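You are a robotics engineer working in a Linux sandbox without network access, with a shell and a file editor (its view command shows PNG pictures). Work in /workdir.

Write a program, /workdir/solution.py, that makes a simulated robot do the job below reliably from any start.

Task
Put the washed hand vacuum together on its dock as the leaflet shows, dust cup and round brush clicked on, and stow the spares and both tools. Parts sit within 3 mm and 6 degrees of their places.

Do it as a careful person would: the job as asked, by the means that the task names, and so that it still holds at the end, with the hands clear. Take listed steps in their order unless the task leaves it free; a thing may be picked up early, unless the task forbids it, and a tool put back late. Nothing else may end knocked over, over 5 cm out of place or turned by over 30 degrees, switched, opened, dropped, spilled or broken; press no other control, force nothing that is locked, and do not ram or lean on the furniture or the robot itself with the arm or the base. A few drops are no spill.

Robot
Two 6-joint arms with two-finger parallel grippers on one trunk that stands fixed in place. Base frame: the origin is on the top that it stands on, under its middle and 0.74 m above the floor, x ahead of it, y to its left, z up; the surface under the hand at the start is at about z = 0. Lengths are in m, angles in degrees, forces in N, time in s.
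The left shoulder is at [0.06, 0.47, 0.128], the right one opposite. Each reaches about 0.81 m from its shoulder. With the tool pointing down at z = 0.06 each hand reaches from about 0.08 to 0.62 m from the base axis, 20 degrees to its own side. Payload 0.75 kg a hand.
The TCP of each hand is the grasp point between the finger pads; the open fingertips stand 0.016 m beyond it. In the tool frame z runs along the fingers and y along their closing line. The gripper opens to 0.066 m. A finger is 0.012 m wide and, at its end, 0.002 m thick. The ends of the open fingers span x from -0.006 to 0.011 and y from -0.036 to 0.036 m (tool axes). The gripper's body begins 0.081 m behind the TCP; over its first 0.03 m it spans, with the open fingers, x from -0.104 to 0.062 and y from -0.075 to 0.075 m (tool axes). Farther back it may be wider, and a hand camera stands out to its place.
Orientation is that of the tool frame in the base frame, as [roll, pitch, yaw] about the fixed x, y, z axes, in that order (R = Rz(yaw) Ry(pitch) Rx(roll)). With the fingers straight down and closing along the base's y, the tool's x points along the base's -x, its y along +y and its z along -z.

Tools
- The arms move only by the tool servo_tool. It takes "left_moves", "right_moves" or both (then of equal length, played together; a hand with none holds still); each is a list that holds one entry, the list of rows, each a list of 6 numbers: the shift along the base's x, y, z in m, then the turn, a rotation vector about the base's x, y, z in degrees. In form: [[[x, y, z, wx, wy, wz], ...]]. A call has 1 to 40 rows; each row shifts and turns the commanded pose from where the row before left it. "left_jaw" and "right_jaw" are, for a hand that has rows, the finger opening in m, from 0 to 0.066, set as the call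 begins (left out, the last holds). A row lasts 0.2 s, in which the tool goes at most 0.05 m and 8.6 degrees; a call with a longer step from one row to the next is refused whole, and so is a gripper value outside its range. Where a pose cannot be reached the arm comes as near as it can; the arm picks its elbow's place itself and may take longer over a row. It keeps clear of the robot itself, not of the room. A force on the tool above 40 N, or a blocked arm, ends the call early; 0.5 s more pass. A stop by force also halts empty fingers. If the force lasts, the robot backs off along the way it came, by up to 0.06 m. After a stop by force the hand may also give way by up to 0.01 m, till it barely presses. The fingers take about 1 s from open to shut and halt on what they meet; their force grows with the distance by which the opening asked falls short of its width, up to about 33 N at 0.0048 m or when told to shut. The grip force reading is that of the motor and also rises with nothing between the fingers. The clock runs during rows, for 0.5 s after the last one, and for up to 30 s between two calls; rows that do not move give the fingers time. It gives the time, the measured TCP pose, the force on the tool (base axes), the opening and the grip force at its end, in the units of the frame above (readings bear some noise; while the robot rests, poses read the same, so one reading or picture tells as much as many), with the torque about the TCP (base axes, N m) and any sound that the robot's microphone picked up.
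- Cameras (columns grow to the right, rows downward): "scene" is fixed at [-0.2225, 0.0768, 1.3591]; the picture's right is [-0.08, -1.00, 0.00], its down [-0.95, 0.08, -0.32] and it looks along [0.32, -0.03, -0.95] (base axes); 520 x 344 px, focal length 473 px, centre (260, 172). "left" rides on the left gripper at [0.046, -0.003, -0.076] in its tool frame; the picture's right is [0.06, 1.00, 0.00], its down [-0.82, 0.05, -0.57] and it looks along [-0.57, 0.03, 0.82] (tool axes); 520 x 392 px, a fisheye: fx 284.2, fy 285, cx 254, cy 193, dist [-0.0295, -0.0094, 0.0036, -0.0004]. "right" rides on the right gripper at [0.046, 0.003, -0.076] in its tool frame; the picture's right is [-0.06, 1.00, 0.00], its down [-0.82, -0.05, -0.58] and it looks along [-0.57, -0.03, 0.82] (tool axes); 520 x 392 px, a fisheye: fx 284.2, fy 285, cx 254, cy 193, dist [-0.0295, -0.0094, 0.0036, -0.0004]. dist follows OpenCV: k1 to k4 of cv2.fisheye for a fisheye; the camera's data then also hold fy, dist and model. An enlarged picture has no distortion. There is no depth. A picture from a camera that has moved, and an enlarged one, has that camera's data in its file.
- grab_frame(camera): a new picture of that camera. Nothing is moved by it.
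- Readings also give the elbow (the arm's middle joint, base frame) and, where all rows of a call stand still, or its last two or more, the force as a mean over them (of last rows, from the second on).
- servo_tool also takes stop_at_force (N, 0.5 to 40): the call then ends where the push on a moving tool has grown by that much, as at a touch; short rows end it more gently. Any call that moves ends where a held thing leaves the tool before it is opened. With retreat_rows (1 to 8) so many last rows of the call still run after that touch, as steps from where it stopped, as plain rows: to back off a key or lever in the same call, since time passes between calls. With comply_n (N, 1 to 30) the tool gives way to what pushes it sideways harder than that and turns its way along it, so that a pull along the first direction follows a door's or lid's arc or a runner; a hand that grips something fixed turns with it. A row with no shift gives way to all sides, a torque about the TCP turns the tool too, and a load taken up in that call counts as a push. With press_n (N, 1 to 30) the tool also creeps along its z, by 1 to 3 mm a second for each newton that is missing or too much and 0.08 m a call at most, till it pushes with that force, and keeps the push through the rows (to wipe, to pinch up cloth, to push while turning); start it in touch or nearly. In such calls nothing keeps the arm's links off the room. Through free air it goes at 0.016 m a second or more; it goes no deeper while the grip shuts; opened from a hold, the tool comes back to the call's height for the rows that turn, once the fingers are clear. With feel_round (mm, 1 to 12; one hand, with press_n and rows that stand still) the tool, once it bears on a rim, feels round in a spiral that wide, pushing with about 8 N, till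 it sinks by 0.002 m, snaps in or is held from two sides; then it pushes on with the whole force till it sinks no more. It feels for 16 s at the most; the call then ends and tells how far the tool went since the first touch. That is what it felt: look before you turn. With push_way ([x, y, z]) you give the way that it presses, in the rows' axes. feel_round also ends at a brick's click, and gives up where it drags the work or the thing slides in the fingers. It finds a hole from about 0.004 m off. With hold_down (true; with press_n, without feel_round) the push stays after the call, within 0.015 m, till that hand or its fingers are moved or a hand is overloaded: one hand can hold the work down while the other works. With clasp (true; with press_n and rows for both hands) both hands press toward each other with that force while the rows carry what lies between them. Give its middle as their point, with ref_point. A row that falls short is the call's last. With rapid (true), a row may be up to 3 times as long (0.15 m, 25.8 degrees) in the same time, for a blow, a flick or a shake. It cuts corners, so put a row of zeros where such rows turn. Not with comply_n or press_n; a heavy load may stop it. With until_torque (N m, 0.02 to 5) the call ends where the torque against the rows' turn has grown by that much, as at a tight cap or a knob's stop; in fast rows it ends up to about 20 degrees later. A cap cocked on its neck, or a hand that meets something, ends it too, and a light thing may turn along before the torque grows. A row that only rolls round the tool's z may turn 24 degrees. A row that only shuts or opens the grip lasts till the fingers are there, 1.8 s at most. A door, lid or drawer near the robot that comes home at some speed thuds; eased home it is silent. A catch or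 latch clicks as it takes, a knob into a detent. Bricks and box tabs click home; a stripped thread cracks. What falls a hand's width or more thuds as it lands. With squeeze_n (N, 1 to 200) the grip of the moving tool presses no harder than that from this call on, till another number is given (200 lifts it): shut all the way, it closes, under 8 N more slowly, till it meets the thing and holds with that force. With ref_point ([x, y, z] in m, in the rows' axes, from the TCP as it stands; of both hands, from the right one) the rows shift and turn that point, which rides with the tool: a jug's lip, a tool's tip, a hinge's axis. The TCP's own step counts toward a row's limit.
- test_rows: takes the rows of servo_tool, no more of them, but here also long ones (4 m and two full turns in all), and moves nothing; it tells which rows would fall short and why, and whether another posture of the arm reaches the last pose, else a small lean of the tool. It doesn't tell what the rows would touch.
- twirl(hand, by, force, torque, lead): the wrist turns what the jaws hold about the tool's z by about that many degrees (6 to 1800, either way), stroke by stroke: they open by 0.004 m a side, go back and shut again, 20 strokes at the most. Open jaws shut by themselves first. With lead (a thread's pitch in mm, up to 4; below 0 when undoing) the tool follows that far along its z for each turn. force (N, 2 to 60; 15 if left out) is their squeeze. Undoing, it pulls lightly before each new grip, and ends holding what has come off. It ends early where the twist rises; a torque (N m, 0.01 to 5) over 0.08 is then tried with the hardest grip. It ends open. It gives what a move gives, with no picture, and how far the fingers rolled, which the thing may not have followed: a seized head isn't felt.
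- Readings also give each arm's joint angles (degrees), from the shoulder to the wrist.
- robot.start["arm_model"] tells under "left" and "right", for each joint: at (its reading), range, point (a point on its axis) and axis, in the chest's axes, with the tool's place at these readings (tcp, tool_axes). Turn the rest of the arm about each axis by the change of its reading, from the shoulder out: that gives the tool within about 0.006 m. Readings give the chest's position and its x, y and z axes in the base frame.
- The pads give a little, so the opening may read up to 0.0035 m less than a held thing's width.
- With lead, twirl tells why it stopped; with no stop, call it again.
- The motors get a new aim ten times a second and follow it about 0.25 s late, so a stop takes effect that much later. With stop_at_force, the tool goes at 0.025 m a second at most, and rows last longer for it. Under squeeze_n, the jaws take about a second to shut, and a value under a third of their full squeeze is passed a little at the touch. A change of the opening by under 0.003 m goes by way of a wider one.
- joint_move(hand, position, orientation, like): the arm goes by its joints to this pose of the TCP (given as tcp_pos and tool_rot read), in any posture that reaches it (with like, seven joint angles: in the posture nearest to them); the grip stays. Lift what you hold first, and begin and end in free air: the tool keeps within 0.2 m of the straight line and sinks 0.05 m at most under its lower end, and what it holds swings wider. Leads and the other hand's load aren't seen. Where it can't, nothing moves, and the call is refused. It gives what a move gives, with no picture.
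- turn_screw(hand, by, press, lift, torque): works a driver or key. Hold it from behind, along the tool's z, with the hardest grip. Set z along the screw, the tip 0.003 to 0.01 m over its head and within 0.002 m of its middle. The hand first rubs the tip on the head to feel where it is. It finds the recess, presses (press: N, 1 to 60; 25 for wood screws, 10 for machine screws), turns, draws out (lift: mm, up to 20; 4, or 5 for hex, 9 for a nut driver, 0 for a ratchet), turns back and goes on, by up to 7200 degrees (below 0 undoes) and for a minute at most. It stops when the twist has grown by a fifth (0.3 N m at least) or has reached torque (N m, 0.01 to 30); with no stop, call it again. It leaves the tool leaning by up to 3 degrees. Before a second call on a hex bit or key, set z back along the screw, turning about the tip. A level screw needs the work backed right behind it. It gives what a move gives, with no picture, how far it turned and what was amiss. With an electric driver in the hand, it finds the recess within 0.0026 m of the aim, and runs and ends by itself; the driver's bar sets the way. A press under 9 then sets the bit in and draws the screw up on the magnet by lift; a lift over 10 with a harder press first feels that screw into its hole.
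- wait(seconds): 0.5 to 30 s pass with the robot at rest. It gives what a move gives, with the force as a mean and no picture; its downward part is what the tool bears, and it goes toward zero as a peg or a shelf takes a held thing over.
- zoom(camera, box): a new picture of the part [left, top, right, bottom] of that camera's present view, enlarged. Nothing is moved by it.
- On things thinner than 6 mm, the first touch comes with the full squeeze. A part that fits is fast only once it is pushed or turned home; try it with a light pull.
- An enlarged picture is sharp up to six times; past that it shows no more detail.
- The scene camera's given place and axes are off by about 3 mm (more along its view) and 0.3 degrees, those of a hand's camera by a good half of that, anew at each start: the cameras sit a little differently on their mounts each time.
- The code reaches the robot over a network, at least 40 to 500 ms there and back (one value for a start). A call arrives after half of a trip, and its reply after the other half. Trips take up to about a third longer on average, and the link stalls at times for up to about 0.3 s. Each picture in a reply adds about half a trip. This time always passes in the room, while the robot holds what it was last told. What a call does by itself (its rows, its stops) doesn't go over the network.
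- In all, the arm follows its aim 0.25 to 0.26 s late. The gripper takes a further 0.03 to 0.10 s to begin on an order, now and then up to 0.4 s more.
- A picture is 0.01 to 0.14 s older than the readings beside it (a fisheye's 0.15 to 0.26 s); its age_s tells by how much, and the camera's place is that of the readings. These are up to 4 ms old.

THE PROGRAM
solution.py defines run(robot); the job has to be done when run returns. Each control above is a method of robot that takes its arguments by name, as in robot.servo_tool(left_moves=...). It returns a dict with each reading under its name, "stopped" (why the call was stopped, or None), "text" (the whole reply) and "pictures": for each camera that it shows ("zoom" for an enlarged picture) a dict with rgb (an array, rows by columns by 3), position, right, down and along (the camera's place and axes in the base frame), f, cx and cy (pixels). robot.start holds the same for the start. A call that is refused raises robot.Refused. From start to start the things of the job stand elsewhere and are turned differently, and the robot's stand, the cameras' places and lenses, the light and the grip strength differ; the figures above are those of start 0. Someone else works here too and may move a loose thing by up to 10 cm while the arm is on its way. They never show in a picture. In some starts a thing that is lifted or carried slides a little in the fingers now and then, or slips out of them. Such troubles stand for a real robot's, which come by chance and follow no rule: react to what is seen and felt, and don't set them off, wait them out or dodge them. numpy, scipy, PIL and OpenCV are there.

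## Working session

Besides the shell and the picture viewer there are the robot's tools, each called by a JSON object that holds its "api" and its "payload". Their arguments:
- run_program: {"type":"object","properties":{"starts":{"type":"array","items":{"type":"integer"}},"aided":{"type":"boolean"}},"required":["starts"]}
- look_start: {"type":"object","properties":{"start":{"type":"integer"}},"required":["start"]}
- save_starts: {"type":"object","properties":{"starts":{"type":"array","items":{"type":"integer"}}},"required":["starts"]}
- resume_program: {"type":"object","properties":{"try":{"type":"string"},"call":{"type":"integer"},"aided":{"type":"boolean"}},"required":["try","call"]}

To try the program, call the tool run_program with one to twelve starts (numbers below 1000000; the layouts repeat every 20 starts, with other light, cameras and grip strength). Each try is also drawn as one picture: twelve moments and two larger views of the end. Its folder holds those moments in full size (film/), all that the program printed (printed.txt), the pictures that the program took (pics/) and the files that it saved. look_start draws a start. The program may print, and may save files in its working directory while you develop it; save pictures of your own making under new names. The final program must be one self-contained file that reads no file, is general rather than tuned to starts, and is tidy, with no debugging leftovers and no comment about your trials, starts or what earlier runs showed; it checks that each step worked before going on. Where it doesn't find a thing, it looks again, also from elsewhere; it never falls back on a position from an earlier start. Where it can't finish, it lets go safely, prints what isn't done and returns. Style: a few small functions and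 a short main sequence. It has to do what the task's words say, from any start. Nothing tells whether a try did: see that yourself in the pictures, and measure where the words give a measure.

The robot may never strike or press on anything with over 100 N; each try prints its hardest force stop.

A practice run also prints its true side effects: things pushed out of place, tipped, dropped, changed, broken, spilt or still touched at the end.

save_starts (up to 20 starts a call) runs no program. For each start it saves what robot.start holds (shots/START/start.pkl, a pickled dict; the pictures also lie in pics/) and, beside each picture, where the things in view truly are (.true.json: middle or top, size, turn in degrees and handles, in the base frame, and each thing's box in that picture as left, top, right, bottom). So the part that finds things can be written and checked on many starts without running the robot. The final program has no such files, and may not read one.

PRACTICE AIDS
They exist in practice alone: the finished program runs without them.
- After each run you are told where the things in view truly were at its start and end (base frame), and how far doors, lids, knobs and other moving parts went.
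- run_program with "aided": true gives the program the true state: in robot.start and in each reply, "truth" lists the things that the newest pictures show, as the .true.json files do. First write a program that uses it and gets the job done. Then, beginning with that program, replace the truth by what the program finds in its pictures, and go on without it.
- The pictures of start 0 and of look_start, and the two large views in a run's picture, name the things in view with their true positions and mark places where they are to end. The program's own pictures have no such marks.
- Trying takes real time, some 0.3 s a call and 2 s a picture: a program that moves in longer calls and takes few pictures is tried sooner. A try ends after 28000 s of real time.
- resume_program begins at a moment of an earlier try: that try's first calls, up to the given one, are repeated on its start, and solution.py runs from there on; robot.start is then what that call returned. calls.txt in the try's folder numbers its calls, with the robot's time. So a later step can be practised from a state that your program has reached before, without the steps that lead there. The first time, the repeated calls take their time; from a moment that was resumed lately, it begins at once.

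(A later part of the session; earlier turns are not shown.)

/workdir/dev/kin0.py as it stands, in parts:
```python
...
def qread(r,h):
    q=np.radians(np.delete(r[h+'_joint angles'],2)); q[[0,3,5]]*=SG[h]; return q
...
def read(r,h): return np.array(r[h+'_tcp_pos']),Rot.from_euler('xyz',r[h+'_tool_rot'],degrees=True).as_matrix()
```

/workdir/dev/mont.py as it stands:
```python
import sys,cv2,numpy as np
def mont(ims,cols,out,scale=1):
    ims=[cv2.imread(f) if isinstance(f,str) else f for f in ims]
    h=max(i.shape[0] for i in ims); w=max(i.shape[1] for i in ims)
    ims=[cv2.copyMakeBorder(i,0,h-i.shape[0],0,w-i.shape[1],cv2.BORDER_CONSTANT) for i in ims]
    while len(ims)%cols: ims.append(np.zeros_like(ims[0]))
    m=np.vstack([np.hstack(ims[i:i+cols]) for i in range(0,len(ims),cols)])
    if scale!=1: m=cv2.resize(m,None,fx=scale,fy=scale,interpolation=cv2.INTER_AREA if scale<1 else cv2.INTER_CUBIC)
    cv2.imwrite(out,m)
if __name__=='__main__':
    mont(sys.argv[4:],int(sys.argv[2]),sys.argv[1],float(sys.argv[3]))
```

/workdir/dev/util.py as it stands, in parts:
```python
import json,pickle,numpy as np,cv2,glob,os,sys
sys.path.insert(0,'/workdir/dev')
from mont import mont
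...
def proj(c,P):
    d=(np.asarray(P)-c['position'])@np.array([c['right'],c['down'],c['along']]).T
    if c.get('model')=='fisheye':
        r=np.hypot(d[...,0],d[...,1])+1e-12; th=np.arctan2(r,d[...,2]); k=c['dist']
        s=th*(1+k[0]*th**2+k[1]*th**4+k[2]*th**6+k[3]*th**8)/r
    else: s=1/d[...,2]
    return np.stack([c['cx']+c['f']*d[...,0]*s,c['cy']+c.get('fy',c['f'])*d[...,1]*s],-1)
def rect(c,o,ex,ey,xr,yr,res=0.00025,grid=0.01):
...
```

```bash
cd /workdir; mkdir -p dev/src; cat > dev/src/a_geom.py <<'E'
import itertools

import cv2
import numpy as np
from scipy.spatial.transform import Rotation

MM = 0.001
DEG = np.pi / 180
UP = np.array([0.0, 0.0, 1.0])


# ---------------------------------------------------------------- poses

def pose(shift=(0, 0, 0), turn=(0, 0, 0)):
    """A 4x4 pose from a position and a rotation vector."""
    T = np.eye(4)
    T[:3, :3] = cv2.Rodrigues(np.asarray(turn, float))[0]
    T[:3, 3] = shift
    return T


def inv(T):
    return np.linalg.inv(T)


def carry(T, points):
    return points @ T[:3, :3].T + T[:3, 3]


def turn_of(T):
    return Rotation.from_matrix(T[:3, :3]).as_rotvec()


def moved(T, step):
    """T shifted by step[:3] and turned about its own origin by step[3:], in base axes."""
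    out = pose(turn=step[3:]) @ T if len(step) > 3 else T.copy()
    out[:3, 3] = T[:3, 3] + step[:3]
    return out


def step_between(A, B):
    return np.r_[B[:3, 3] - A[:3, 3], turn_of(B @ inv(A))]


def norm(v):
    return np.linalg.norm(v, axis=-1)


def unit(v):
    return v / (norm(v)[..., None] + 1e-12)


def yaw_of(T):
    return np.arctan2(T[1, 0], T[0, 0])


def lean_of(T):
    return np.arccos(np.clip(T[2, 2], -1, 1))

E
cat > dev/src/b_shapes.py <<'E'

# ---------------------------------------------------------------- shapes

def outline(z, half_x, half_y, corner):
    """48 points round a rounded rectangle; a circle if all three sizes are equal."""
    angle = (np.arange(48) + 0.5) * np.pi / 24
    way = np.c_[np.cos(angle), np.sin(angle)]
    return np.c_[np.sign(way) * [half_x - corner, half_y - corner] + corner * way, np.full(48, z)]


def section(row):
    """(z, radius) or (z, half x, half y, corner radius) in mm, as four numbers in m."""
    sizes = [v for v in row if not isinstance(v, str)]
    return np.array(sizes if len(sizes) == 4 else sizes + sizes[1:] * 2, float) * MM


def edge_samples(start, end, side_a, side_b, sharp, spacing):
    """Rows of (point, direction, the normals to both sides, sharpness) along line pieces."""
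    count = np.maximum(1, np.round(norm(end - start) / spacing)).astype(int)
    piece = np.repeat(np.arange(len(count)), count)
    share = np.concatenate([(np.arange(n) + 0.5) / n for n in count])[:, None]
    along = (end - start)[piece]
    return np.c_[start[piece] + share * along, unit(along), side_a[piece], side_b[piece],
                 np.full(len(piece), sharp)]


class Solid:
    """A stack of sections. A section that names a colour shows as an edge, with that colour
    above it. Marks are further lines on the top face."""

    def __init__(self, rows, marks=(), x=0, spacing=2.5):
        self.rows = np.array([section(row) for row in rows])
        self.offset = np.array([x * MM, 0, 0])
        rings = np.array([outline(*row) for row in self.rows]) + self.offset
        after = np.roll(rings, -1, axis=1)
        top = np.tile(UP, (48, 1))
        walls = unit(np.cross(after[:-1] - rings[1:], after[1:] - rings[:-1]))
        faces = [-top, *walls, top]
        edges = [edge_samples(rings[i], after[i], faces[i], faces[i + 1],
                              isinstance(row[-1], str), spacing * MM) for i, row in enumerate(rows)]
        edges += [edge_samples(rings[i], rings[i + 1], wall, np.roll(wall, 1, axis=0), 0, spacing * MM)
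                  for i, wall in enumerate(walls)]
        for mark_x, row in marks:
            ring = outline(*section(row)) + [mark_x * MM, 0, 0]
            edges.append(edge_samples(ring, np.roll(ring, -1, axis=0), top, top, 1, spacing * MM))
        self.edges = np.vstack(edges)

    def gap(self, points):
        """About how far points lie outside the solid (below 0: inside)."""
        x, y, z = np.moveaxis(points - self.offset, -1, 0)
        half_x, half_y, corner = (np.interp(z, self.rows[:, 0], self.rows[:, i]) for i in (1, 2, 3))
        dx, dy = abs(x) - half_x + corner, abs(y) - half_y + corner
        side = np.hypot(dx.clip(0), dy.clip(0)) + np.maximum(dx, dy).clip(None, 0) - corner
        above = np.maximum(z - self.rows[-1, 0], self.rows[0, 0] - z)
        return np.hypot(side.clip(0), above.clip(0)) + np.maximum(side, above).clip(None, 0)


class Shape:
    def __init__(self, *solids, clear=False):
        self.solids, self.clear = solids, clear
        self.edges = np.vstack([solid.edges for solid in solids])
        self.height = self.edges[:, 2].max()
        self.radius = norm(self.edges[:, :2]).max()
        self.round = bool(np.all(solids[0].rows[:, 1] == solids[0].rows[:, 2]))

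    def gap(self, points):
        return np.min([solid.gap(points) for solid in self.solids], axis=0)

    def hides(self, points, eye, margin):
        """Which points the shape hides from an eye (all in its own frame)."""
        ray = unit(eye - points)
        to_middle = UP * self.height / 2 - points
        nearest = np.sum(to_middle * ray, axis=1)
        ball = np.hypot(self.radius, self.height / 2) + abs(margin)
        half = np.sqrt((ball ** 2 - norm(to_middle) ** 2 + nearest ** 2).clip(0))
        first, last = (nearest - half).clip(MM), np.minimum(nearest + half, norm(eye - points))
        hidden = last > first
        depth = np.linspace(first[hidden], last[hidden], 32)[..., None]
        hidden[hidden] = self.gap(points[hidden] + depth * ray[hidden]).min(axis=0) < margin
        return hidden

    def seen_edges(self, eye):
        """Points and directions of the lines that the shape shows to an eye in its own frame."""
        E = self.edges
        ray = eye - E[:, :3]
        front_a, front_b = np.sum(ray * E[:, 6:9], axis=1) > 0, np.sum(ray * E[:, 9:12], axis=1) > 0
        E = E[(front_a != front_b) | (E[:, 12] > 0) & (front_a | self.clear)]
        if not self.clear:
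            E = E[~self.hides(E[:, :3], eye, -0.15 * MM)]
        return E[:, :3], E[:, 3:6]


PEG = [(32, 11, 'grey'), (50.5, 11), (52, 10, 'grey')]
SHAPES = {
    'dock': Shape(Solid([(0, 150, 55, 13), (4, 150, 55, 13, 'white'), (32, 150, 55, 13, 'white')],
                        [(-122, (32, 15.5, 'black')), (-66, (32, 20.5, 15.5, 0.3, 'black')),
                         (0, (32, 23, 'black'))], spacing=4),
                  Solid(PEG, x=64), Solid(PEG, x=116)),
    'motor': Shape(Solid([(0, 20, 'white'), (2.5, 22.5), (66, 22.5), (92, 27), (116, 27, 'copper'),
                          (122, 27, 'white'), (123.5, 27), (125, 25.5), (125.01, 22.5), (131, 22.5),
                          (133, 20.5)], [(0, (133, 13.5, 'copper'))])),
    'disc': Shape(Solid([(0, 11, 'green'), (1.5, 12.5), (10.5, 12.5), (12, 11)],
                        [(0, (12, 9.5, 'felt'))])),
    'filter': Shape(Solid([(0, 10.5, 'orange'), (2, 12.5), (10, 12.5), (10.01, 13.5), (12, 15), (15, 15, 'white'),
                           (51, 15, 'orange'), (53.5, 15), (55, 13.5)])),
    'guard': Shape(Solid([(0, 19.5, 'steel'), (48, 19.5), (52, 16.5, 'grey')])),
    'cup': Shape(Solid([(0, 27, 'smoke'), (4, 27, 'smoke'), (4.01, 26.5), (70, 26.5), (79, 22.5), (85, 11),
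                        (103.5, 11), (105, 10)]), clear=True),
    'brush': Shape(Solid([(0, 15.3, 'black'), (23, 15.3, 'copper'), (27, 15.3, 'black'), (34, 20),
                          (36, 20), (56, 21.7)])),
    'battery': Shape(Solid([(0, 20, 15, 1.5, 'black'), (52, 20, 15, 1.5, 'red'), (60.5, 20, 15, 2),
                            (62, 18.5, 13.5, 1)])),
    'crevice': Shape(Solid([(0, 15.3, 'grey'), (26, 15.3), (45, 13, 9, 6), (115, 11, 4.5, 1.5, 'grey')],
                           [(0, (115, 9.5, 3, 0.3, 'black'))])),
    'upholstery': Shape(Solid([(0, 15.3, 'blue'), (26, 15.3), (50, 9, 27, 3), (60, 8, 28, 1, 'blue')],
                              [(0, (60, 6.5, 26.5, 0.3, 'black'))])),
}

E
cat > dev/src/c_view.py <<'E'

# ---------------------------------------------------------------- pictures

class View:
    """A picture with its camera; frame is the camera's pose (x right, y down, z ahead)."""

    def __init__(self, picture):
        self.rgb = picture['rgb'].astype(np.float32)
        self.frame = np.eye(4)
        self.frame[:3, :3] = Rotation.from_matrix(
            np.array([picture[axis] for axis in ('right', 'down', 'along')]).T).as_matrix()
        self.frame[:3, 3] = picture['position']
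        self.focal = np.array([picture['f'], picture.get('fy', picture['f'])])
        self.centre = np.array([picture['cx'], picture['cy']]) - 0.5
        self.fisheye = picture['dist'] if picture.get('model') == 'fisheye' else None
        self.free = np.zeros(self.rgb.shape[:2], np.float32)
        self.free[3:-3, 3:-3] = 1
        self.tone = cv2.GaussianBlur(np.log(self.rgb + 25), (0, 0), 0.8)

    def project(self, points):
        x, y, z = np.moveaxis(carry(inv(self.frame), points), -1, 0)
        if self.fisheye is None:
            scale = 1 / z.clip(1e-3)
        else:
            off = np.hypot(x, y) + 1e-9
            angle = np.arctan2(off, z)
            scale = angle * np.polyval([*self.fisheye[::-1], 1], angle.clip(0, 1.6) ** 2) / off
        return np.stack([x * scale, y * scale], axis=-1) * self.focal + self.centre

    def lines(self, points, directions):
        """Pixels of edge points, and the way across the edge at each."""
        pixels = self.project(points)
        along = unit(self.project(points + 1e-4 * directions) - pixels)
        return pixels, along[..., ::-1] * [1, -1]


def sample(image, pixels):
    flat = pixels.reshape(-1, 2).astype(np.float32)
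    grid = np.resize(flat, (len(flat) // 1000 + 1, 1000, 2))
    values = cv2.remap(image, grid, None, cv2.INTER_LINEAR, borderMode=cv2.BORDER_REPLICATE)
    return values.reshape(-1, *image.shape[2:])[:len(flat)].reshape(pixels.shape[:-1] + image.shape[2:])


def edges_in_view(view, things, T, others=()):
    """The visible edge points and directions of things (shape, pose) that ride on pose T."""
    eye = view.frame[:3, 3]
    placed = [(shape, T @ place) for shape, place in things]
    found = []
    for shape, place in placed:
        points, directions = shape.seen_edges(carry(inv(place), eye))
        points, directions = carry(place, points), directions @ place[:3, :3].T
        keep = np.ones(len(points), bool)
        for other, at in [*placed, *others]:
            if at is not place and not other.clear:
                keep[keep] = ~other.hides(carry(inv(at), points[keep]), carry(inv(at), eye), 0.8 * MM)
        found.append(np.c_[points, directions][keep])
    found = np.vstack(found)
    return found[:, :3], found[:, 3:]


def contrast_across(view, pixels, across, reach):
    """The picture's contrast at half-pixel steps across each edge point, and those steps."""
    steps = np.arange(-reach - 1, reach + 1.25, 0.5)
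    spots = pixels[:, None] + steps[:, None] * across[:, None]
    along = (across[:, ::-1] * [1, -1])[:, None]
    tone = sum(sample(view.tone, spots + k * along) for k in (-1.5, 0, 1.5)) / 3
    change = tone[:, 4:] - tone[:, :-4]
    grey = change.mean(axis=-1)
    contrast = np.hypot(grey, 2 * norm(change - grey[..., None]))
    return contrast, sample(view.free, spots[:, 2:-2]) > 0.99, steps[2:-2]


def edge_peaks(view, pixels, across, reach):
    """For each edge point, how clear an edge lies at each offset across it, and those offsets."""
    contrast, free, steps = contrast_across(view, pixels, across, reach)
    before, here, after = contrast[:, :-2], contrast[:, 1:-1], contrast[:, 2:]
    peak = (here > before) & (here >= after) & free[:, 1:-1]
    offsets = steps[1:-1] + 0.25 * peak * (after - before) / (2 * here - before - after + 1e-9)
    return peak * here ** 2 / (here ** 2 + 0.06 ** 2) * (1 + here.clip(0, 0.5)) / 1.5, offsets


def pixel_rates(view, points, across, origin):
    """How far edge points go across themselves for each of the six small motions of their body."""
    base = view.project(points)
    slope = np.stack([np.sum((view.project(points + 1e-5 * axis) - base) * across, axis=1) / 1e-5
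                      for axis in np.eye(3)], axis=1)
    return np.c_[slope, np.cross(points - origin, slope)]


class Fit:
    def __init__(self, T, score, spread, count):
        self.T, self.score, self.spread, self.count = T, score, spread, count


def fit_edges(view, things, T, guess, doubt, others=(), widths=(4, 2, 1.2, 0.8)):
    """Draw pose T onto the picture's edges. doubt is the covariance of the guess."""
    stiffness = np.linalg.inv(doubt)
    for width in widths:
        points, directions = edges_in_view(view, things, T, others)
        pixels, across = view.lines(points, directions)
        inside = sample(view.free, pixels) > 0.99
        if inside.sum() < 15:
            return Fit(guess, 0, doubt, 0)
        points, pixels, across = points[inside], pixels[inside], across[inside]
        clear, offsets = edge_peaks(view, pixels, across, np.ceil(2.5 * width + 1))
        rates = pixel_rates(view, points, across, T[:3, 3])
        to_guess, step, each = step_between(T, guess), np.zeros(6), np.arange(len(points))
        for _ in range(5):
            pull = clear * np.exp(-0.5 * ((offsets - (rates @ step)[:, None]) / width) ** 2)
            best = pull.argmax(axis=1)
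            weighted = rates.T * pull[each, best] / (1.5 * width) ** 2
            spread = np.linalg.inv(weighted @ rates + stiffness)
            step = spread @ (weighted @ offsets[each, best] + stiffness @ to_guess)
        T = moved(T, step)
    return Fit(T, pull[each, best].mean(), spread, len(points))


def likely_starts(view, things, guess, doubt, others, count):
    """Poses near the guess at which the outline lies on edges, by shifting it over the picture."""
    points, directions = edges_in_view(view, things, guess, others)
    pixels, across = view.lines(points, directions)
    inside = np.flatnonzero(sample(view.free, pixels) > 0.99)
    if len(inside) < 15:
        return [guess]
    inside = inside[::len(inside) // 150 + 1]
    points, pixels, across = points[inside], pixels[inside], across[inside]
    flow = np.array([pixel_rates(view, points, axis, guess[:3, 3]).mean(axis=0) for axis in np.eye(2)])
    scatter = flow @ doubt @ flow.T
    to_step = doubt @ flow.T @ np.linalg.inv(scatter)
    reach = int(np.clip(3 * np.sqrt(scatter.diagonal().max()), 4, 70))
    side = np.arange(-reach, reach + 1, 2)
    shifts = np.stack(np.meshgrid(side, side), axis=-1)
    clear, _ = edge_peaks(view, pixels, across, 2 * reach)
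    clear = cv2.GaussianBlur(cv2.dilate(clear, np.ones((1, 7))), (9, 1), 2)
    rates = pixel_rates(view, points, across, guess[:3, 3]) @ to_step
    column = np.round(2 * shifts @ rates.T).astype(int) + clear.shape[1] // 2
    score = clear[np.arange(len(points)), column.clip(0, clear.shape[1] - 1)].mean(axis=-1)
    score -= 0.005 * np.sum(shifts @ np.linalg.inv(scatter) * shifts, axis=-1)
    peaks = score == cv2.dilate(score, np.ones((3, 3)))
    order = np.argsort(-score[peaks])[:count]
    return [moved(guess, to_step @ shift) for shift in shifts[peaks][order]]


def locate(view, things, guess, doubt, others=(), tries=4):
    """The best fit of things near a guess."""
    def merit(fit):
        off = step_between(guess, fit.T)
        return fit.score - 0.004 * off @ np.linalg.solve(doubt, off)

    starts = likely_starts(view, things, guess, doubt, others, tries)
    return max((fit_edges(view, things, T, guess, doubt, others) for T in starts), key=merit)


def doubt_of(side, height, lean, yaw):
    """A covariance from standard deviations in mm and degrees."""
    return np.diag(np.array([side * MM, side * MM, height * MM, lean * DEG, lean * DEG, yaw * DEG]) ** 2)

E
cat > dev/lib.py <<'E'
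import sys,glob; sys.path.insert(0,'/workdir/dev')
from util import *
for _f in sorted(glob.glob('/workdir/dev/src/[a-y]_*.py')):
    exec(compile(open(_f).read(),_f,'exec'),globals())
NAMES={'charging dock':'dock','motor unit':'motor','scent disc':'disc','pleated filter':'filter','mesh guard':'guard','spare battery':'battery','crevice tool':'crevice','upholstery tool':'upholstery','dust cup':'cup','round dusting brush':'brush','leaflet':'leaflet'}
def tpose(t): return pose([t['centre'][0],t['centre'][1],t['foot_top_z'][0]],[0,0,t['yaw']*DEG])
def draw(view,things,T,others=(),k=2,im=None,col=(0,255,0),crop=None):
    if im is None: im=cv2.resize((255*(view.rgb[...,::-1]/255)**0.75).astype(np.uint8),None,fx=k,fy=k,interpolation=cv2.INTER_CUBIC)
    P,D=edges_in_view(view,things,T,others); u=view.project(P)
    u=u[sample(view.free,u)>0.99] if len(u) else u
    for x,y in (u+0.5)*k-0.5:
        cv2.circle(im,(int(round(x)),int(round(y))),0 if k<2 else 1,col,-1)
    if crop and len(u):
        c=((u.max(0)+u.min(0))/2*k).astype(int); im=cv2.getRectSubPix(im,crop,(float(c[0]),float(c[1])))
    return im
E
cat > /tmp/a.py <<'E'
import sys; sys.path.insert(0,'/workdir/dev')
from lib import *; import kin0, time
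np.set_printoptions(precision=1)
ims=[];out=[]
for st in (7,19):
  s,log=pickle.load(open(f'runs/006_start{st}/out.pkl','rb'))
  Td=tpose(s['truth'][0])
  for h in('left','right'):
    L=[l for l in log if 'pic' in l and l['h']==h]
    mx=np.percentile([l['pic']['rgb'].max(-1) for l in L],80,axis=0); fm=cv2.erode((cv2.medianBlur(mx.astype(np.uint8),5)>(70 if h=='left' else 55)).astype(np.float32),np.ones((9,9)))
    for i,l in enumerate(L):
        v=View(l['pic']); v.free*=fm
        p,R=kin0.read(l['r'],h); G=pose(p); th=[(SHAPES['dock'],inv(G)@Td)]
        t0=time.time();f=locate(v,th,G,doubt_of(10,10,4,4),tries=8); f=fit_edges(v,th,f.T,G,doubt_of(10,10,4,4))
        C=G@inv(f.T); Tr=np.eye(4);Tr[:3,:3]=R;Tr[:3,3]=p; Tt=C@Tr
        e=step_between(Tr,Tt); q=kin0.qread(l['r'],h)
        print(st,h,i,np.degrees(q).round(),f'{f.score:.2f}',e[:3]*1000,e[3:]/DEG,'tool',R.T@e[:3]*1000,R.T@e[3:]/DEG,f'{time.time()-t0:.2f}')
        out.append((st,h,q,Tr,Tt,f.score))
        if i%5==1: ims.append(draw(v,th,f.T,k=1,col=(0,0,255)))
mont(ims,3,'/tmp/m.png'); pickle.dump(out,open('/tmp/err.pkl','wb'))
E
python3 /tmp/a.py
```

```text
7 left 0 [-48.  54.  14.  -0. 110. 122.] 0.73 [-5.1 -4.5  2.8] [-1.6 -0.3  0.6] tool [-5.7  3.7 -2.8] [-1.7  0.  -0.6] 0.23
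7 left 1 [-48.  55.  14.  -0. 110. 122.] 0.73 [-5.1 -4.2  1.3] [-1.5 -0.1  0.6] tool [-5.8  3.3 -1.3] [-1.5 -0.1 -0.6] 0.22
7 left 2 [-44.  18.  87.  -7.  59. 120.] 0.85 [-5.4 -3.3  2.1] [-1.4 -0.5  1.4] tool [-6.1  2.  -1.9] [-1.4  0.4 -1.4] 0.21
7 left 3 [-53.  10. 108.  12.  39.  88.] 0.91 [-4.9 -4.3  1.1] [-2.   0.4  1.6] tool [-6.2  1.7 -1.6] [-1.2 -0.6 -2.2] 0.18
7 left 4 [-24.  -4. 134. -62.  31. 149.] 0.75 [ 0.2 -0.8  2.4] [-0.7 -0.   2.3] tool [-1.3  1.8 -1.2] [-1.3  0.8 -1.9] 0.21
7 left 5 [-52.  19.  80.   7.  80.  53.] 0.85 [-5.1 -5.4 -1. ] [-2.1  0.6  1.2] tool [-6.6 -3.4  0.1] [ 0.1 -2.1 -1.4] 0.20
7 left 6 [-54.   4. 114.   8.  45.  30.] 0.74 [-3.4 -6.   2.8] [-2.   1.5  1.6] tool [-6.4 -2.8 -2.4] [ 1.2 -1.5 -2.3] 0.26
7 left 7 [-56.   6.  99.   7.  70.  13.] 0.71 [-2.6 -6.5  2. ] [-2.   1.5  1.4] tool [-5.5 -4.3 -2.3] [ 2.  -1.2 -1.7] 0.26
7 left 8 [-81.   4. 108.  29.  72. -32.] 0.66 [-4.7 -6.  -0.9] [-2.2  1.9  1.1] tool [-2.7 -6.9 -1.8] [ 2.6 -0.2 -1.8] 0.25
7 left 9 [-78.  33.  63.  23. 104. -27.] 0.71 [-3.9 -4.4 -3. ] [-2.2  1.3  0.8] tool [-0.9 -6.5 -0.4] [ 2.5 -0.4 -0.8] 0.26
7 left 10 [-79.  34.  70.  24.  94. -56.] 0.59 [-3.3 -5.  -2.7] [-2.1  1.2  1.1] tool [ 0.9 -6.5 -0.6] [ 2.2  0.7 -1.3] 0.24
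7 left 11 [-75.  51.  37.  16. 115. -60.] 0.65 [-2.8 -3.5 -2.3] [-2.2  0.9  0.7] tool [ 2.1 -4.5  0.1] [ 2.3  0.8 -0.5] 0.21
7 left 12 [-69.  56.  16.   6. 126. -64.] 0.72 [-2.6 -2.5 -0.6] [-2.5  0.9  0.5] tool [ 2.5 -2.7 -0.2] [ 2.6  0.9 -0.1] 0.21
7 left 13 [-71.  57.  15.   8. 125. -72.] 0.68 [-2.7 -2.4  1.1] [-2.6  1.2  0.2] tool [ 2.8 -1.7 -1.9] [2.5 1.5 0.1] 0.21
7 left 14 [-71.  57.  15.   9. 125. -72.] 0.69 [-2.8 -2.6  0.9] [-2.5  1.2  0.3] tool [ 3.  -1.9 -1.8] [2.4 1.5 0.1] 0.21
7 left 15 [-71.  58.  14.   8. 126. -72.] 0.69 [-2.3 -3.1  0.8] [-2.4  1.2  0.3] tool [ 2.6 -2.4 -1.8] [2.3 1.5 0.1] 0.21
7 right 0 [  57.   31.   48.  -20.   80. -116.] 0.66 [-3.3  1.3  7.3] [-2.4 -3.5  1.6] tool [ 0.2 -2.2 -7.8] [-0.9  3.4 -2.9] 0.23
7 right 1 [ 63.  37.  48. -28.  88. -94.] 0.71 [ 1.9 -0.3  3.3] [-1.8 -1.9  1.5] tool [ 3.2 -0.7 -2. ] [-0.   2.3 -2. ] 0.19
7 right 2 [ 43.  37.  48.   4.  93. -94.] 0.61 [ 1.9 -0.4  4.7] [-2.1 -2.5  2.2] tool [ 1.3 -1.2 -4.7] [ 0.   3.2 -2.3] 0.25
7 right 3 [ 45.  52.  18.   3. 118. -78.] 0.65 [-2.1 -2.7 -2.1] [-2.6 -1.4  1.5] tool [1.1 2.9 2.6] [-0.3  3.1 -1.1] 0.26
7 right 4 [ 48.  22.  72.  -1.  83. -59.] 0.63 [4.  0.9 4.7] [-1.5 -2.2  2.5] tool [ 0.3 -4.4 -4.4] [ 1.6  1.9 -2.7] 0.23
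7 right 5 [ 49.  19.  76.  -1.  90. -41.] 0.63 [ 4.  -1.7 -0.2] [-1.9 -1.1  2.3] tool [ 1.7 -4.   0.2] [ 1.2  1.9 -2.1] 0.23
7 right 6 [ 61.  44.  30. -13. 125. -27.] 0.65 [ 2.9 -1.2  1.5] [-1.4 -0.7  1.4] tool [ 1.3 -3.1 -1. ] [ 1.3  1.2 -1. ] 0.21
7 right 7 [ 66.  20.  67. -10. 104.  -1.] 0.58 [ 9.8 -1.   5.9] [-1.8  0.8  1.7] tool [ -2.3 -10.2  -4.8] [ 0.4  1.7 -2. ] 0.27
7 right 8 [ 59.  41.  32.   3. 125.   9.] 0.71 [ 4.2 -2.   0.2] [-1.1 -0.3  1.5] tool [-1.  -4.6 -0.5] [ 1.4  0.6 -1.2] 0.26
7 right 9 [ 68.  20.  65.  -2. 102.  34.] 0.61 [ 8.9 -0.5  7.2] [-1.8  0.7  1.6] tool [-6.5 -6.  -7.2] [ 1.2  1.5 -1.7] 0.27
7 right 10 [70.  6. 92. -1. 73. 57.] 0.63 [5.2 0.2 5.6] [-2.  -0.2  1.8] tool [-5.7 -0.3 -5.1] [ 1.8  0.5 -2. ] 0.24
7 right 11 [ 72.  30.  51.  -2. 102.  72.] 0.61 [ 6.  -1.2  3.8] [-1.4 -0.3  1.7] tool [-6.1 -1.4 -3.6] [ 1.4 -0.4 -1.8] 0.24
7 right 12 [ 67.  48.  18.   5. 119.  81.] 0.63 [ 8.  -0.1  1.3] [-2.5  1.8  1.2] tool [-7.7  1.4 -2.1] [ 2.9  1.1 -1. ] 0.25
7 right 13 [ 83.  56.  15. -24. 115. 104.] 0.60 [ 2.9 -2.9  3.5] [-1.2 -0.6  1.3] tool [-5.  -1.  -1.7] [ 0.2 -1.1 -1.6] 0.25
7 right 14 [ 59.  22.  75.  10.  69. 106.] 0.61 [ 4.6 -0.4  1.3] [-1.5  0.1  2.5] tool [-3.   3.5 -1.4] [ 1.6 -0.6 -2.3] 0.24
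7 right 15 [ 61.  25.  54.   6.  84. 127.] 0.71 [ 5.7 -2.5 -0.5] [-1.1 -0.8  1.9] tool [-4.7  4.1  0.1] [ 0.3 -1.  -2.1] 0.25
19 left 0 [-53.  53.  14.   1. 111.  64.] 0.83 [-1.3 -2.  -1.2] [ 2.1 -3.   2. ] tool [-2.4 -0.4  1.2] [-1.9  3.3 -1.9] 0.20
19 left 1 [-52.  53.  14.   1. 111.  64.] 0.83 [-0.5 -2.2 -1.2] [ 1.9 -3.1  1.9] tool [-2.2  0.4  1.2] [-2.   3.1 -1.7] 0.21
19 left 2 [-47.  20.  82.  -4.  62.  61.] 0.81 [ 1.8 -6.9  0.1] [ 3.4 -2.2 -1.1] tool [-5.9  3.5  1.8] [-0.8  3.5  2.1] 0.24
19 left 3 [-57.  12. 102.  15.  43.  29.] 0.83 [ 4.4 -6.5  4. ] [ 1.4 -1.6 -1.5] tool [-6.6  5.8 -0.6] [-1.1  0.8  2.2] 0.21
19 left 4 [-30.  -5. 132. -54.  28.  82.] 0.64 [-7.3 -7.2 -2.8] [ 4.4 -1.3 -3.5] tool [-1.3 -9.6  4.5] [0.3 3.5 4.6] 0.23
19 left 5 [-55.  22.  73.   8.  85.  -4.] 0.89 [6.3 1.6 0.7] [ 0.6 -2.3 -0.7] tool [-2.7  5.9  0.1] [-2.1 -1.1  0.6] 0.20
19 left 6 [-57.   6. 109.   8.  49. -27.] 0.73 [ 2.3 -6.8  5.7] [ 2.8 -1.3 -1.3] tool [-7.2 -4.3 -3.7] [-2.5  0.5  2.2] 0.20
19 left 7 [-59.   9.  93.   7.  74. -44.] 0.69 [ 7.1 -1.   9.9] [ 0.6  0.  -1.5] tool [-8.3  1.6 -8.9] [-0.4  0.1  1.5] 0.21
19 left 8 [-82.   7. 101.  27.  75. -86.] 0.59 [ -0.1 -15.4  12.7] [ 1.2 -1.8  0.2] tool [ -6.8 -13.8 -12.8] [-1.3 -1.7  0.2] 0.21
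19 left 9 [-79.  40.  50.  22. 111. -80.] 0.72 [-4.1 -3.  19. ] [-1.  -1.8 -1.1] tool [ -2.1   5.3 -18.8] [ 1.4 -1.9 -0.1] 0.21
19 left 10 [ -80.   40.   60.   22.  100. -109.] 0.64 [ 5.4 -8.   4.9] [ 1.1 -3.3 -0.2] tool [-3.6 -8.6 -5.6] [ 0.4 -3.4 -0.8] 0.20
19 left 11 [ -77.   60.   18.   17.  124. -112.] 0.60 [-5.6  5.9  3.1] [ 0.3 -3.6 -1.5] tool [-0.7  8.6 -1.1] [ 2.5 -3.  -0.1] 0.21
19 left 12 [ -76.   60.   17.   15.  125. -113.] 0.61 [-5.5  2.8  5. ] [-0.4 -3.5 -0.5] tool [ 0.3  6.8 -4.1] [ 2.6 -2.2 -1. ] 0.20
19 left 13 [ -76.   61.   16.   16.  125. -115.] 0.60 [-5.8  3.4  1.8] [-0.1 -3.4 -0.6] tool [ 1.1  6.8 -0.9] [ 2.4 -2.3 -0.9] 0.20
19 left 14 [ -76.   61.   15.   16.  125. -115.] 0.61 [-5.9  2.9  4.9] [-0.4 -3.4 -0.4] tool [ 0.3  7.2 -3.9] [ 2.6 -2.  -1.1] 0.20
19 left 15 [ -76.   61.   16.   16.  125. -115.] 0.61 [-5.9  2.8  4.9] [-0.4 -3.4 -0.4] tool [ 0.4  7.  -4. ] [ 2.5 -2.  -1.1] 0.21
19 right 0 [  53.   26.   57.  -18.   76. -119.] 0.83 [-7.3  4.   2.9] [-0.2 -2.8  1.7] tool [-5.9 -3.8 -5.4] [ 1.   2.5 -1.9] 0.23
19 right 1 [ 58.  32.  56. -27.  83. -96.] 0.86 [-2.5  5.9  1.1] [ 0.3 -1.3  2.8] tool [-3.7 -4.6 -2.8] [ 2.1  0.9 -2.1] 0.19
19 right 2 [ 40.  31.  59.   4.  89. -97.] 0.79 [-2.7  6.5  1.3] [-0.6 -3.3  2.2] tool [-6.5 -2.9 -0.8] [ 1.7  2.8 -2.4] 0.25
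19 right 3 [ 41.  48.  26.   3. 116. -78.] 0.82 [-3.3  5.8  1.6] [ 0.4 -2.9  1.9] tool [-6.7  0.2 -1.5] [ 2.7  1.4 -1.7] 0.27
19 right 4 [ 43.  22.  73.   1.  85. -61.] 0.80 [ 0.5  6.9 -0.2] [-0.2 -1.5  2.5] tool [-6.5 -2.2  0.3] [ 1.3  0.6 -2.5] 0.23
19 right 5 [ 44.  19.  76.   0.  91. -44.] 0.80 [ 0.1  6.  -2.2] [ 0.3 -1.9  2.2] tool [-6.1  0.1  1.8] [ 2.  -0.2 -2.1] 0.23
19 right 6 [ 57.  43.  32. -13. 126. -26.] 0.81 [-3.1  5.9 -4. ] [ 0.7 -1.3  1.9] tool [-6.3  4.5  1.4] [ 1.8 -1.  -1.3] 0.21
19 right 7 [ 61.  18.  69.  -8. 104.  -1.] 0.74 [2.5 7.5 2.1] [0.2 0.2 2. ] tool [-7.1  1.1 -3.8] [ 0.1 -0.3 -2. ] 0.25
19 right 8 [ 54.  39.  35.   4. 126.  10.] 0.81 [ 1.2  6.4 -3.5] [ 0.8 -0.3  1.4] tool [-6.3  3.5  1.4] [ 0.2 -0.8 -1.5] 0.24
19 right 9 [ 63.  18.  68.   1. 102.  34.] 0.78 [ 1.5  7.7 -2.1] [ 0.3 -0.6  2.1] tool [-5.2  6.1  1.2] [ 0.3 -0.8 -2. ] 0.24
19 right 10 [63.  3. 96.  4. 71. 54.] 0.76 [-0.9  7.2  0.7] [ 0.4 -1.4  1.7] tool [-0.2  7.3  0.6] [-0.3 -1.1 -1.9] 0.22
19 right 11 [68. 25. 60.  0. 97. 73.] 0.77 [-1.9  1.8 -1.3] [ 1.9 -1.2  2.5] tool [2.  1.6 1.2] [-2.  -1.1 -2.5] 0.23
19 right 12 [ 61.  44.  25.  10. 115.  85.] 0.72 [1.  6.4 0.1] [ 0.5 -0.2  1.6] tool [ 1.4  6.3 -0.2] [-0.3 -0.1 -1.7] 0.24
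19 right 13 [ 81.  42.  40. -22.  99. 117.] 0.77 [-1.1  4.7  0. ] [0.9 0.  2.6] tool [ 3.7  3.  -0.9] [-1.5  1.  -2.1] 0.26
19 right 14 [ 55.  21.  77.  11.  65. 113.] 0.70 [2.2 5.3 0.8] [ 0.  -0.8  1.8] tool [3.5 4.5 1.2] [-0.2  0.  -1.9] 0.26
19 right 15 [ 58.  23.  57.   6.  80. 134.] 0.87 [ 1.2  4.3 -2.6] [ 0.5 -1.3  1.9] tool [2.8 1.5 4.1] [-0.8  0.6 -2.2] 0.26
```

View /tmp/m.png

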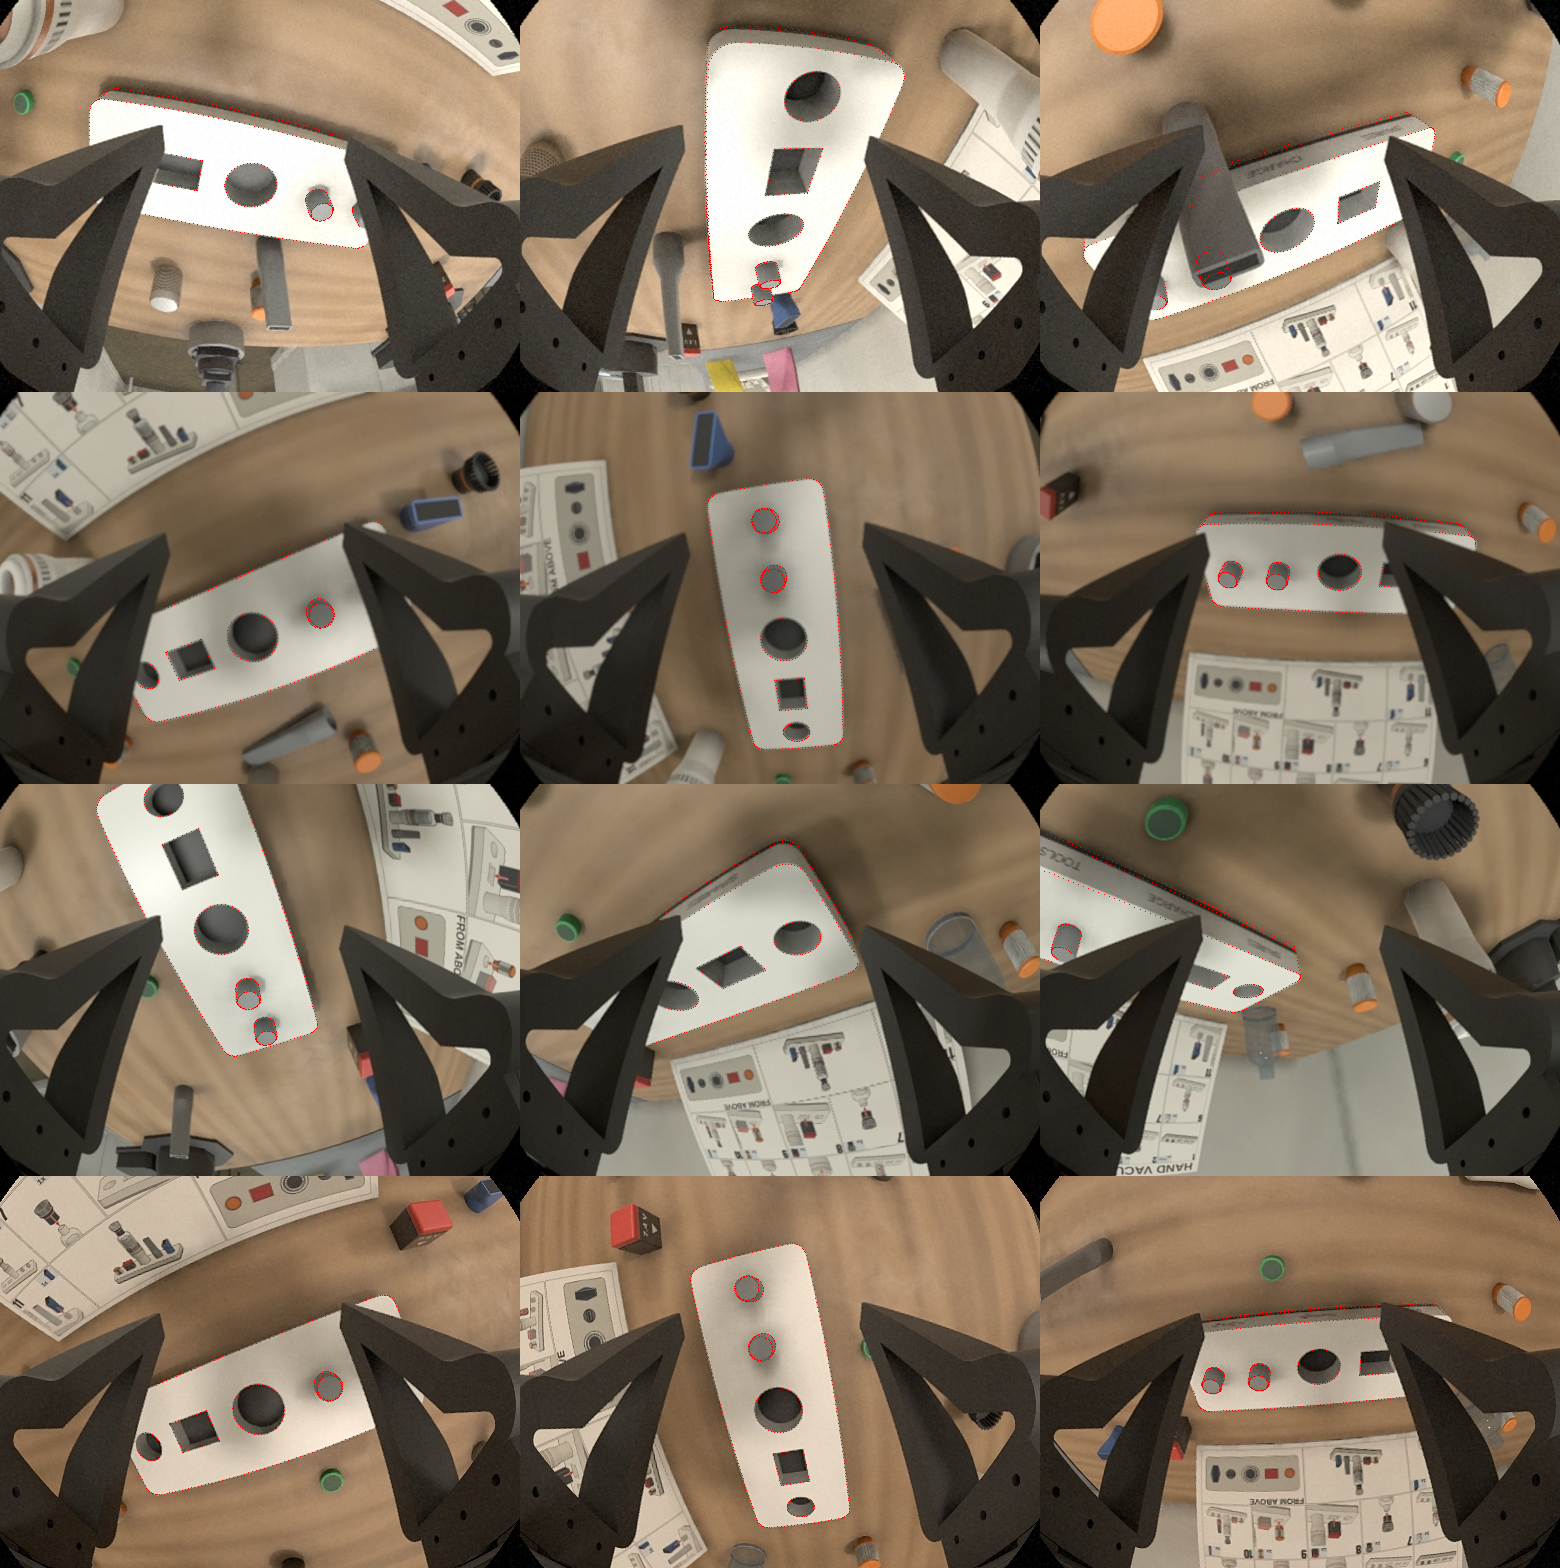

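```bash
cd /workdir; cat dev/src/a_geom.py > solution.py; cat >> solution.py <<'E'
import pickle
def proj(c,p):
    d=np.array(p)-c['position']; z=d@c['along']
    return np.array([c['cx']+c['f']*(d@c['right'])/z, c['cy']+c['f']*(d@c['down'])/z])
def run(robot):
    s=robot.start; c=s['pictures']['scene']; out={}
    robot.joint_move(hand='left',position=[0.3,0.6,0.3],orientation=[180,0,180])
    p=np.array([0.25,0.0,0.28]); v=unit(c['position']-p)
    a=unit(np.cross(UP,v)); b=np.cross(v,a)
    if a[1]<0: a=-a
    z=unit(a*0.7-b*0.7); o=np.cross(z,v)
    for name,R in (('x',np.c_[v,o,z]),('y',np.c_[-o,v,z]),('y2',np.c_[o,-v,z])):
        try: r=robot.joint_move(hand='right',position=list(p),orientation=list(Rotation.from_matrix(R).as_euler('xyz',degrees=True)))
        except robot.Refused as e: print(e); continue
        for jaw in (0.066,0.02) if name=='x' else (0.066,):
            r=robot.servo_tool(right_moves=[[[0]*6]*5],right_jaw=jaw)
            u=proj(c,p-z*0.09); h=62
            zz=robot.zoom(camera='scene',box=[int(u[0]-h*1.5),int(u[1]-h),int(u[0]+h*1.5),int(u[1]+h)])
            out[name,jaw]=(r,zz['pictures']['zoom'])
    robot.joint_move(hand='right',position=[0.45,-0.5,0.35],orientation=[180,-60,180])
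    robot.joint_move(hand='left',position=[0.45,0.5,0.35],orientation=[180,-60,180])
    for jaw in (0.066,0.05,0.03,0.01,0):
        r=robot.servo_tool(right_moves=[[[0]*6]*6],right_jaw=jaw,left_moves=[[[0]*6]*6],left_jaw=jaw)
        for h in('left','right'): out[h,jaw]=(r,robot.grab_frame(camera=h)['pictures'][h])
    out['z1']=(r,robot.zoom(camera='left',box=[130,40,390,236])['pictures']['zoom'])
    out['z2']=(r,robot.zoom(camera='left',box=[0,0,520,392])['pictures']['zoom'])
    for k in('z1','z2',('left',0)): print({a:(b if a!='rgb' else b.shape) for a,b in out[k][1].items()})
    pickle.dump(out,open('out.pkl','wb'))
E
```

```text
(no output)
```

{"api": "run_program", "payload": {"starts": [6]}}

```text
start 6: the program crashed; ended at 20 s after 13 calls; force stops 0; side effects: none; picture: runs/007_start6/film.png
truly, at the start (base frame, m): charging dock middle [0.385, 0.049, 0.026], turned -83.0 degrees; motor unit middle [0.411, 0.429, 0.067], turned -81.0 degrees; scent disc middle [0.217, 0.261, 0.006], turned -89.0 degrees; pleated filter middle [0.43, 0.316, 0.028], turned 50.0 degrees; mesh guard middle [0.253, 0.17, 0.026], turned -54.0 degrees; spare battery middle [0.199, 0.049, 0.031], turned 74.0 degrees; pleated filter middle [0.301, 0.314, 0.028], turned 4.0 degrees; crevice tool middle [0.221, -0.139, 0.058], turned 173.0 degrees; upholstery tool middle [0.307, -0.233, 0.03], turned -29.0 degrees; dust cup middle [0.16, 0.162, 0.053], turned 26.0 degrees; round dusting brush middle [0.244, -0.046, 0.028], turned 80.0 degrees; leaflet middle [0.576, 0.015, 0.133], turned -90.0 degrees
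truly, at the end (base frame, m): charging dock middle [0.385, 0.049, 0.026], turned -83.0 degrees; motor unit middle [0.411, 0.429, 0.067], turned -81.0 degrees; scent disc middle [0.217, 0.261, 0.006], turned -89.0 degrees; pleated filter middle [0.43, 0.316, 0.028], turned 50.0 degrees; mesh guard middle [0.253, 0.17, 0.026], turned -54.0 degrees; spare battery middle [0.199, 0.049, 0.031], turned 74.0 degrees; pleated filter middle [0.301, 0.314, 0.028], turned 4.0 degrees; crevice tool middle [0.221, -0.139, 0.058], turned 173.0 degrees; upholstery tool middle [0.307, -0.233, 0.03], turned -29.0 degrees; dust cup middle [0.16, 0.162, 0.053], turned 26.0 degrees; round dusting brush middle [0.244, -0.046, 0.028], turned 80.0 degrees; leaflet middle [0.576, 0.015, 0.133], turned -90.0 degrees
Traceback (most recent call last):
  File "solution.py", line 79, in run
    robot.joint_move(hand='right',position=[0.45,-0.5,0.35],orientation=[180,-60,180])
    ~~~~~~~~~~~~~~~~^^^^^^^^^^^^^^^^^^^^^^^^^^^^^^^^^^^^^^^^^^^^^^^^^^^^^^^^^^^^^^^^^^
Refused: it found no way there; nothing moved
```

```bash
cd /workdir; cat > /tmp/a.py <<'E'
import sys; sys.path.insert(0,'/workdir/dev')
from util import *; import kin0
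o=pickle.load(open('runs/007_start6/out.pkl','rb')); ims=[]
for k in o:
    if k[0] in('x','y','y2'):
        r,c=o[k];p,R=kin0.read(r,'right')
        c['rgb']=(255*(c['rgb']/255)**0.7).astype(np.uint8)
        ims.append(rect(c,p,R[:,2],R[:,1] if k[0]=='x' else R[:,0],(-.26,.04),(-.13,.1),res=0.0004))
mont(ims,2,'/tmp/m.png')
mont([(255*(o[k][1]['rgb'][...,::-1]/255)**0.6).astype(np.uint8) for k in [('left',0.066),('left',0.03),('left',0),('right',0.066),('right',0.01),'z1']],3,'/tmp/m2.png')
print([(k,o[k][0]['left_opening']) for k in o if k[0]=='left'])
E
python3 /tmp/a.py
```

```text
Traceback (most recent call last):
  File "/tmp/a.py", line 3, in <module>
    o=pickle.load(open('runs/007_start6/out.pkl','rb')); ims=[]
                  ~~~~^^^^^^^^^^^^^^^^^^^^^^^^^^^^^^^^
FileNotFoundError: [Errno 2] No such file or directory: 'runs/007_start6/out.pkl'
```

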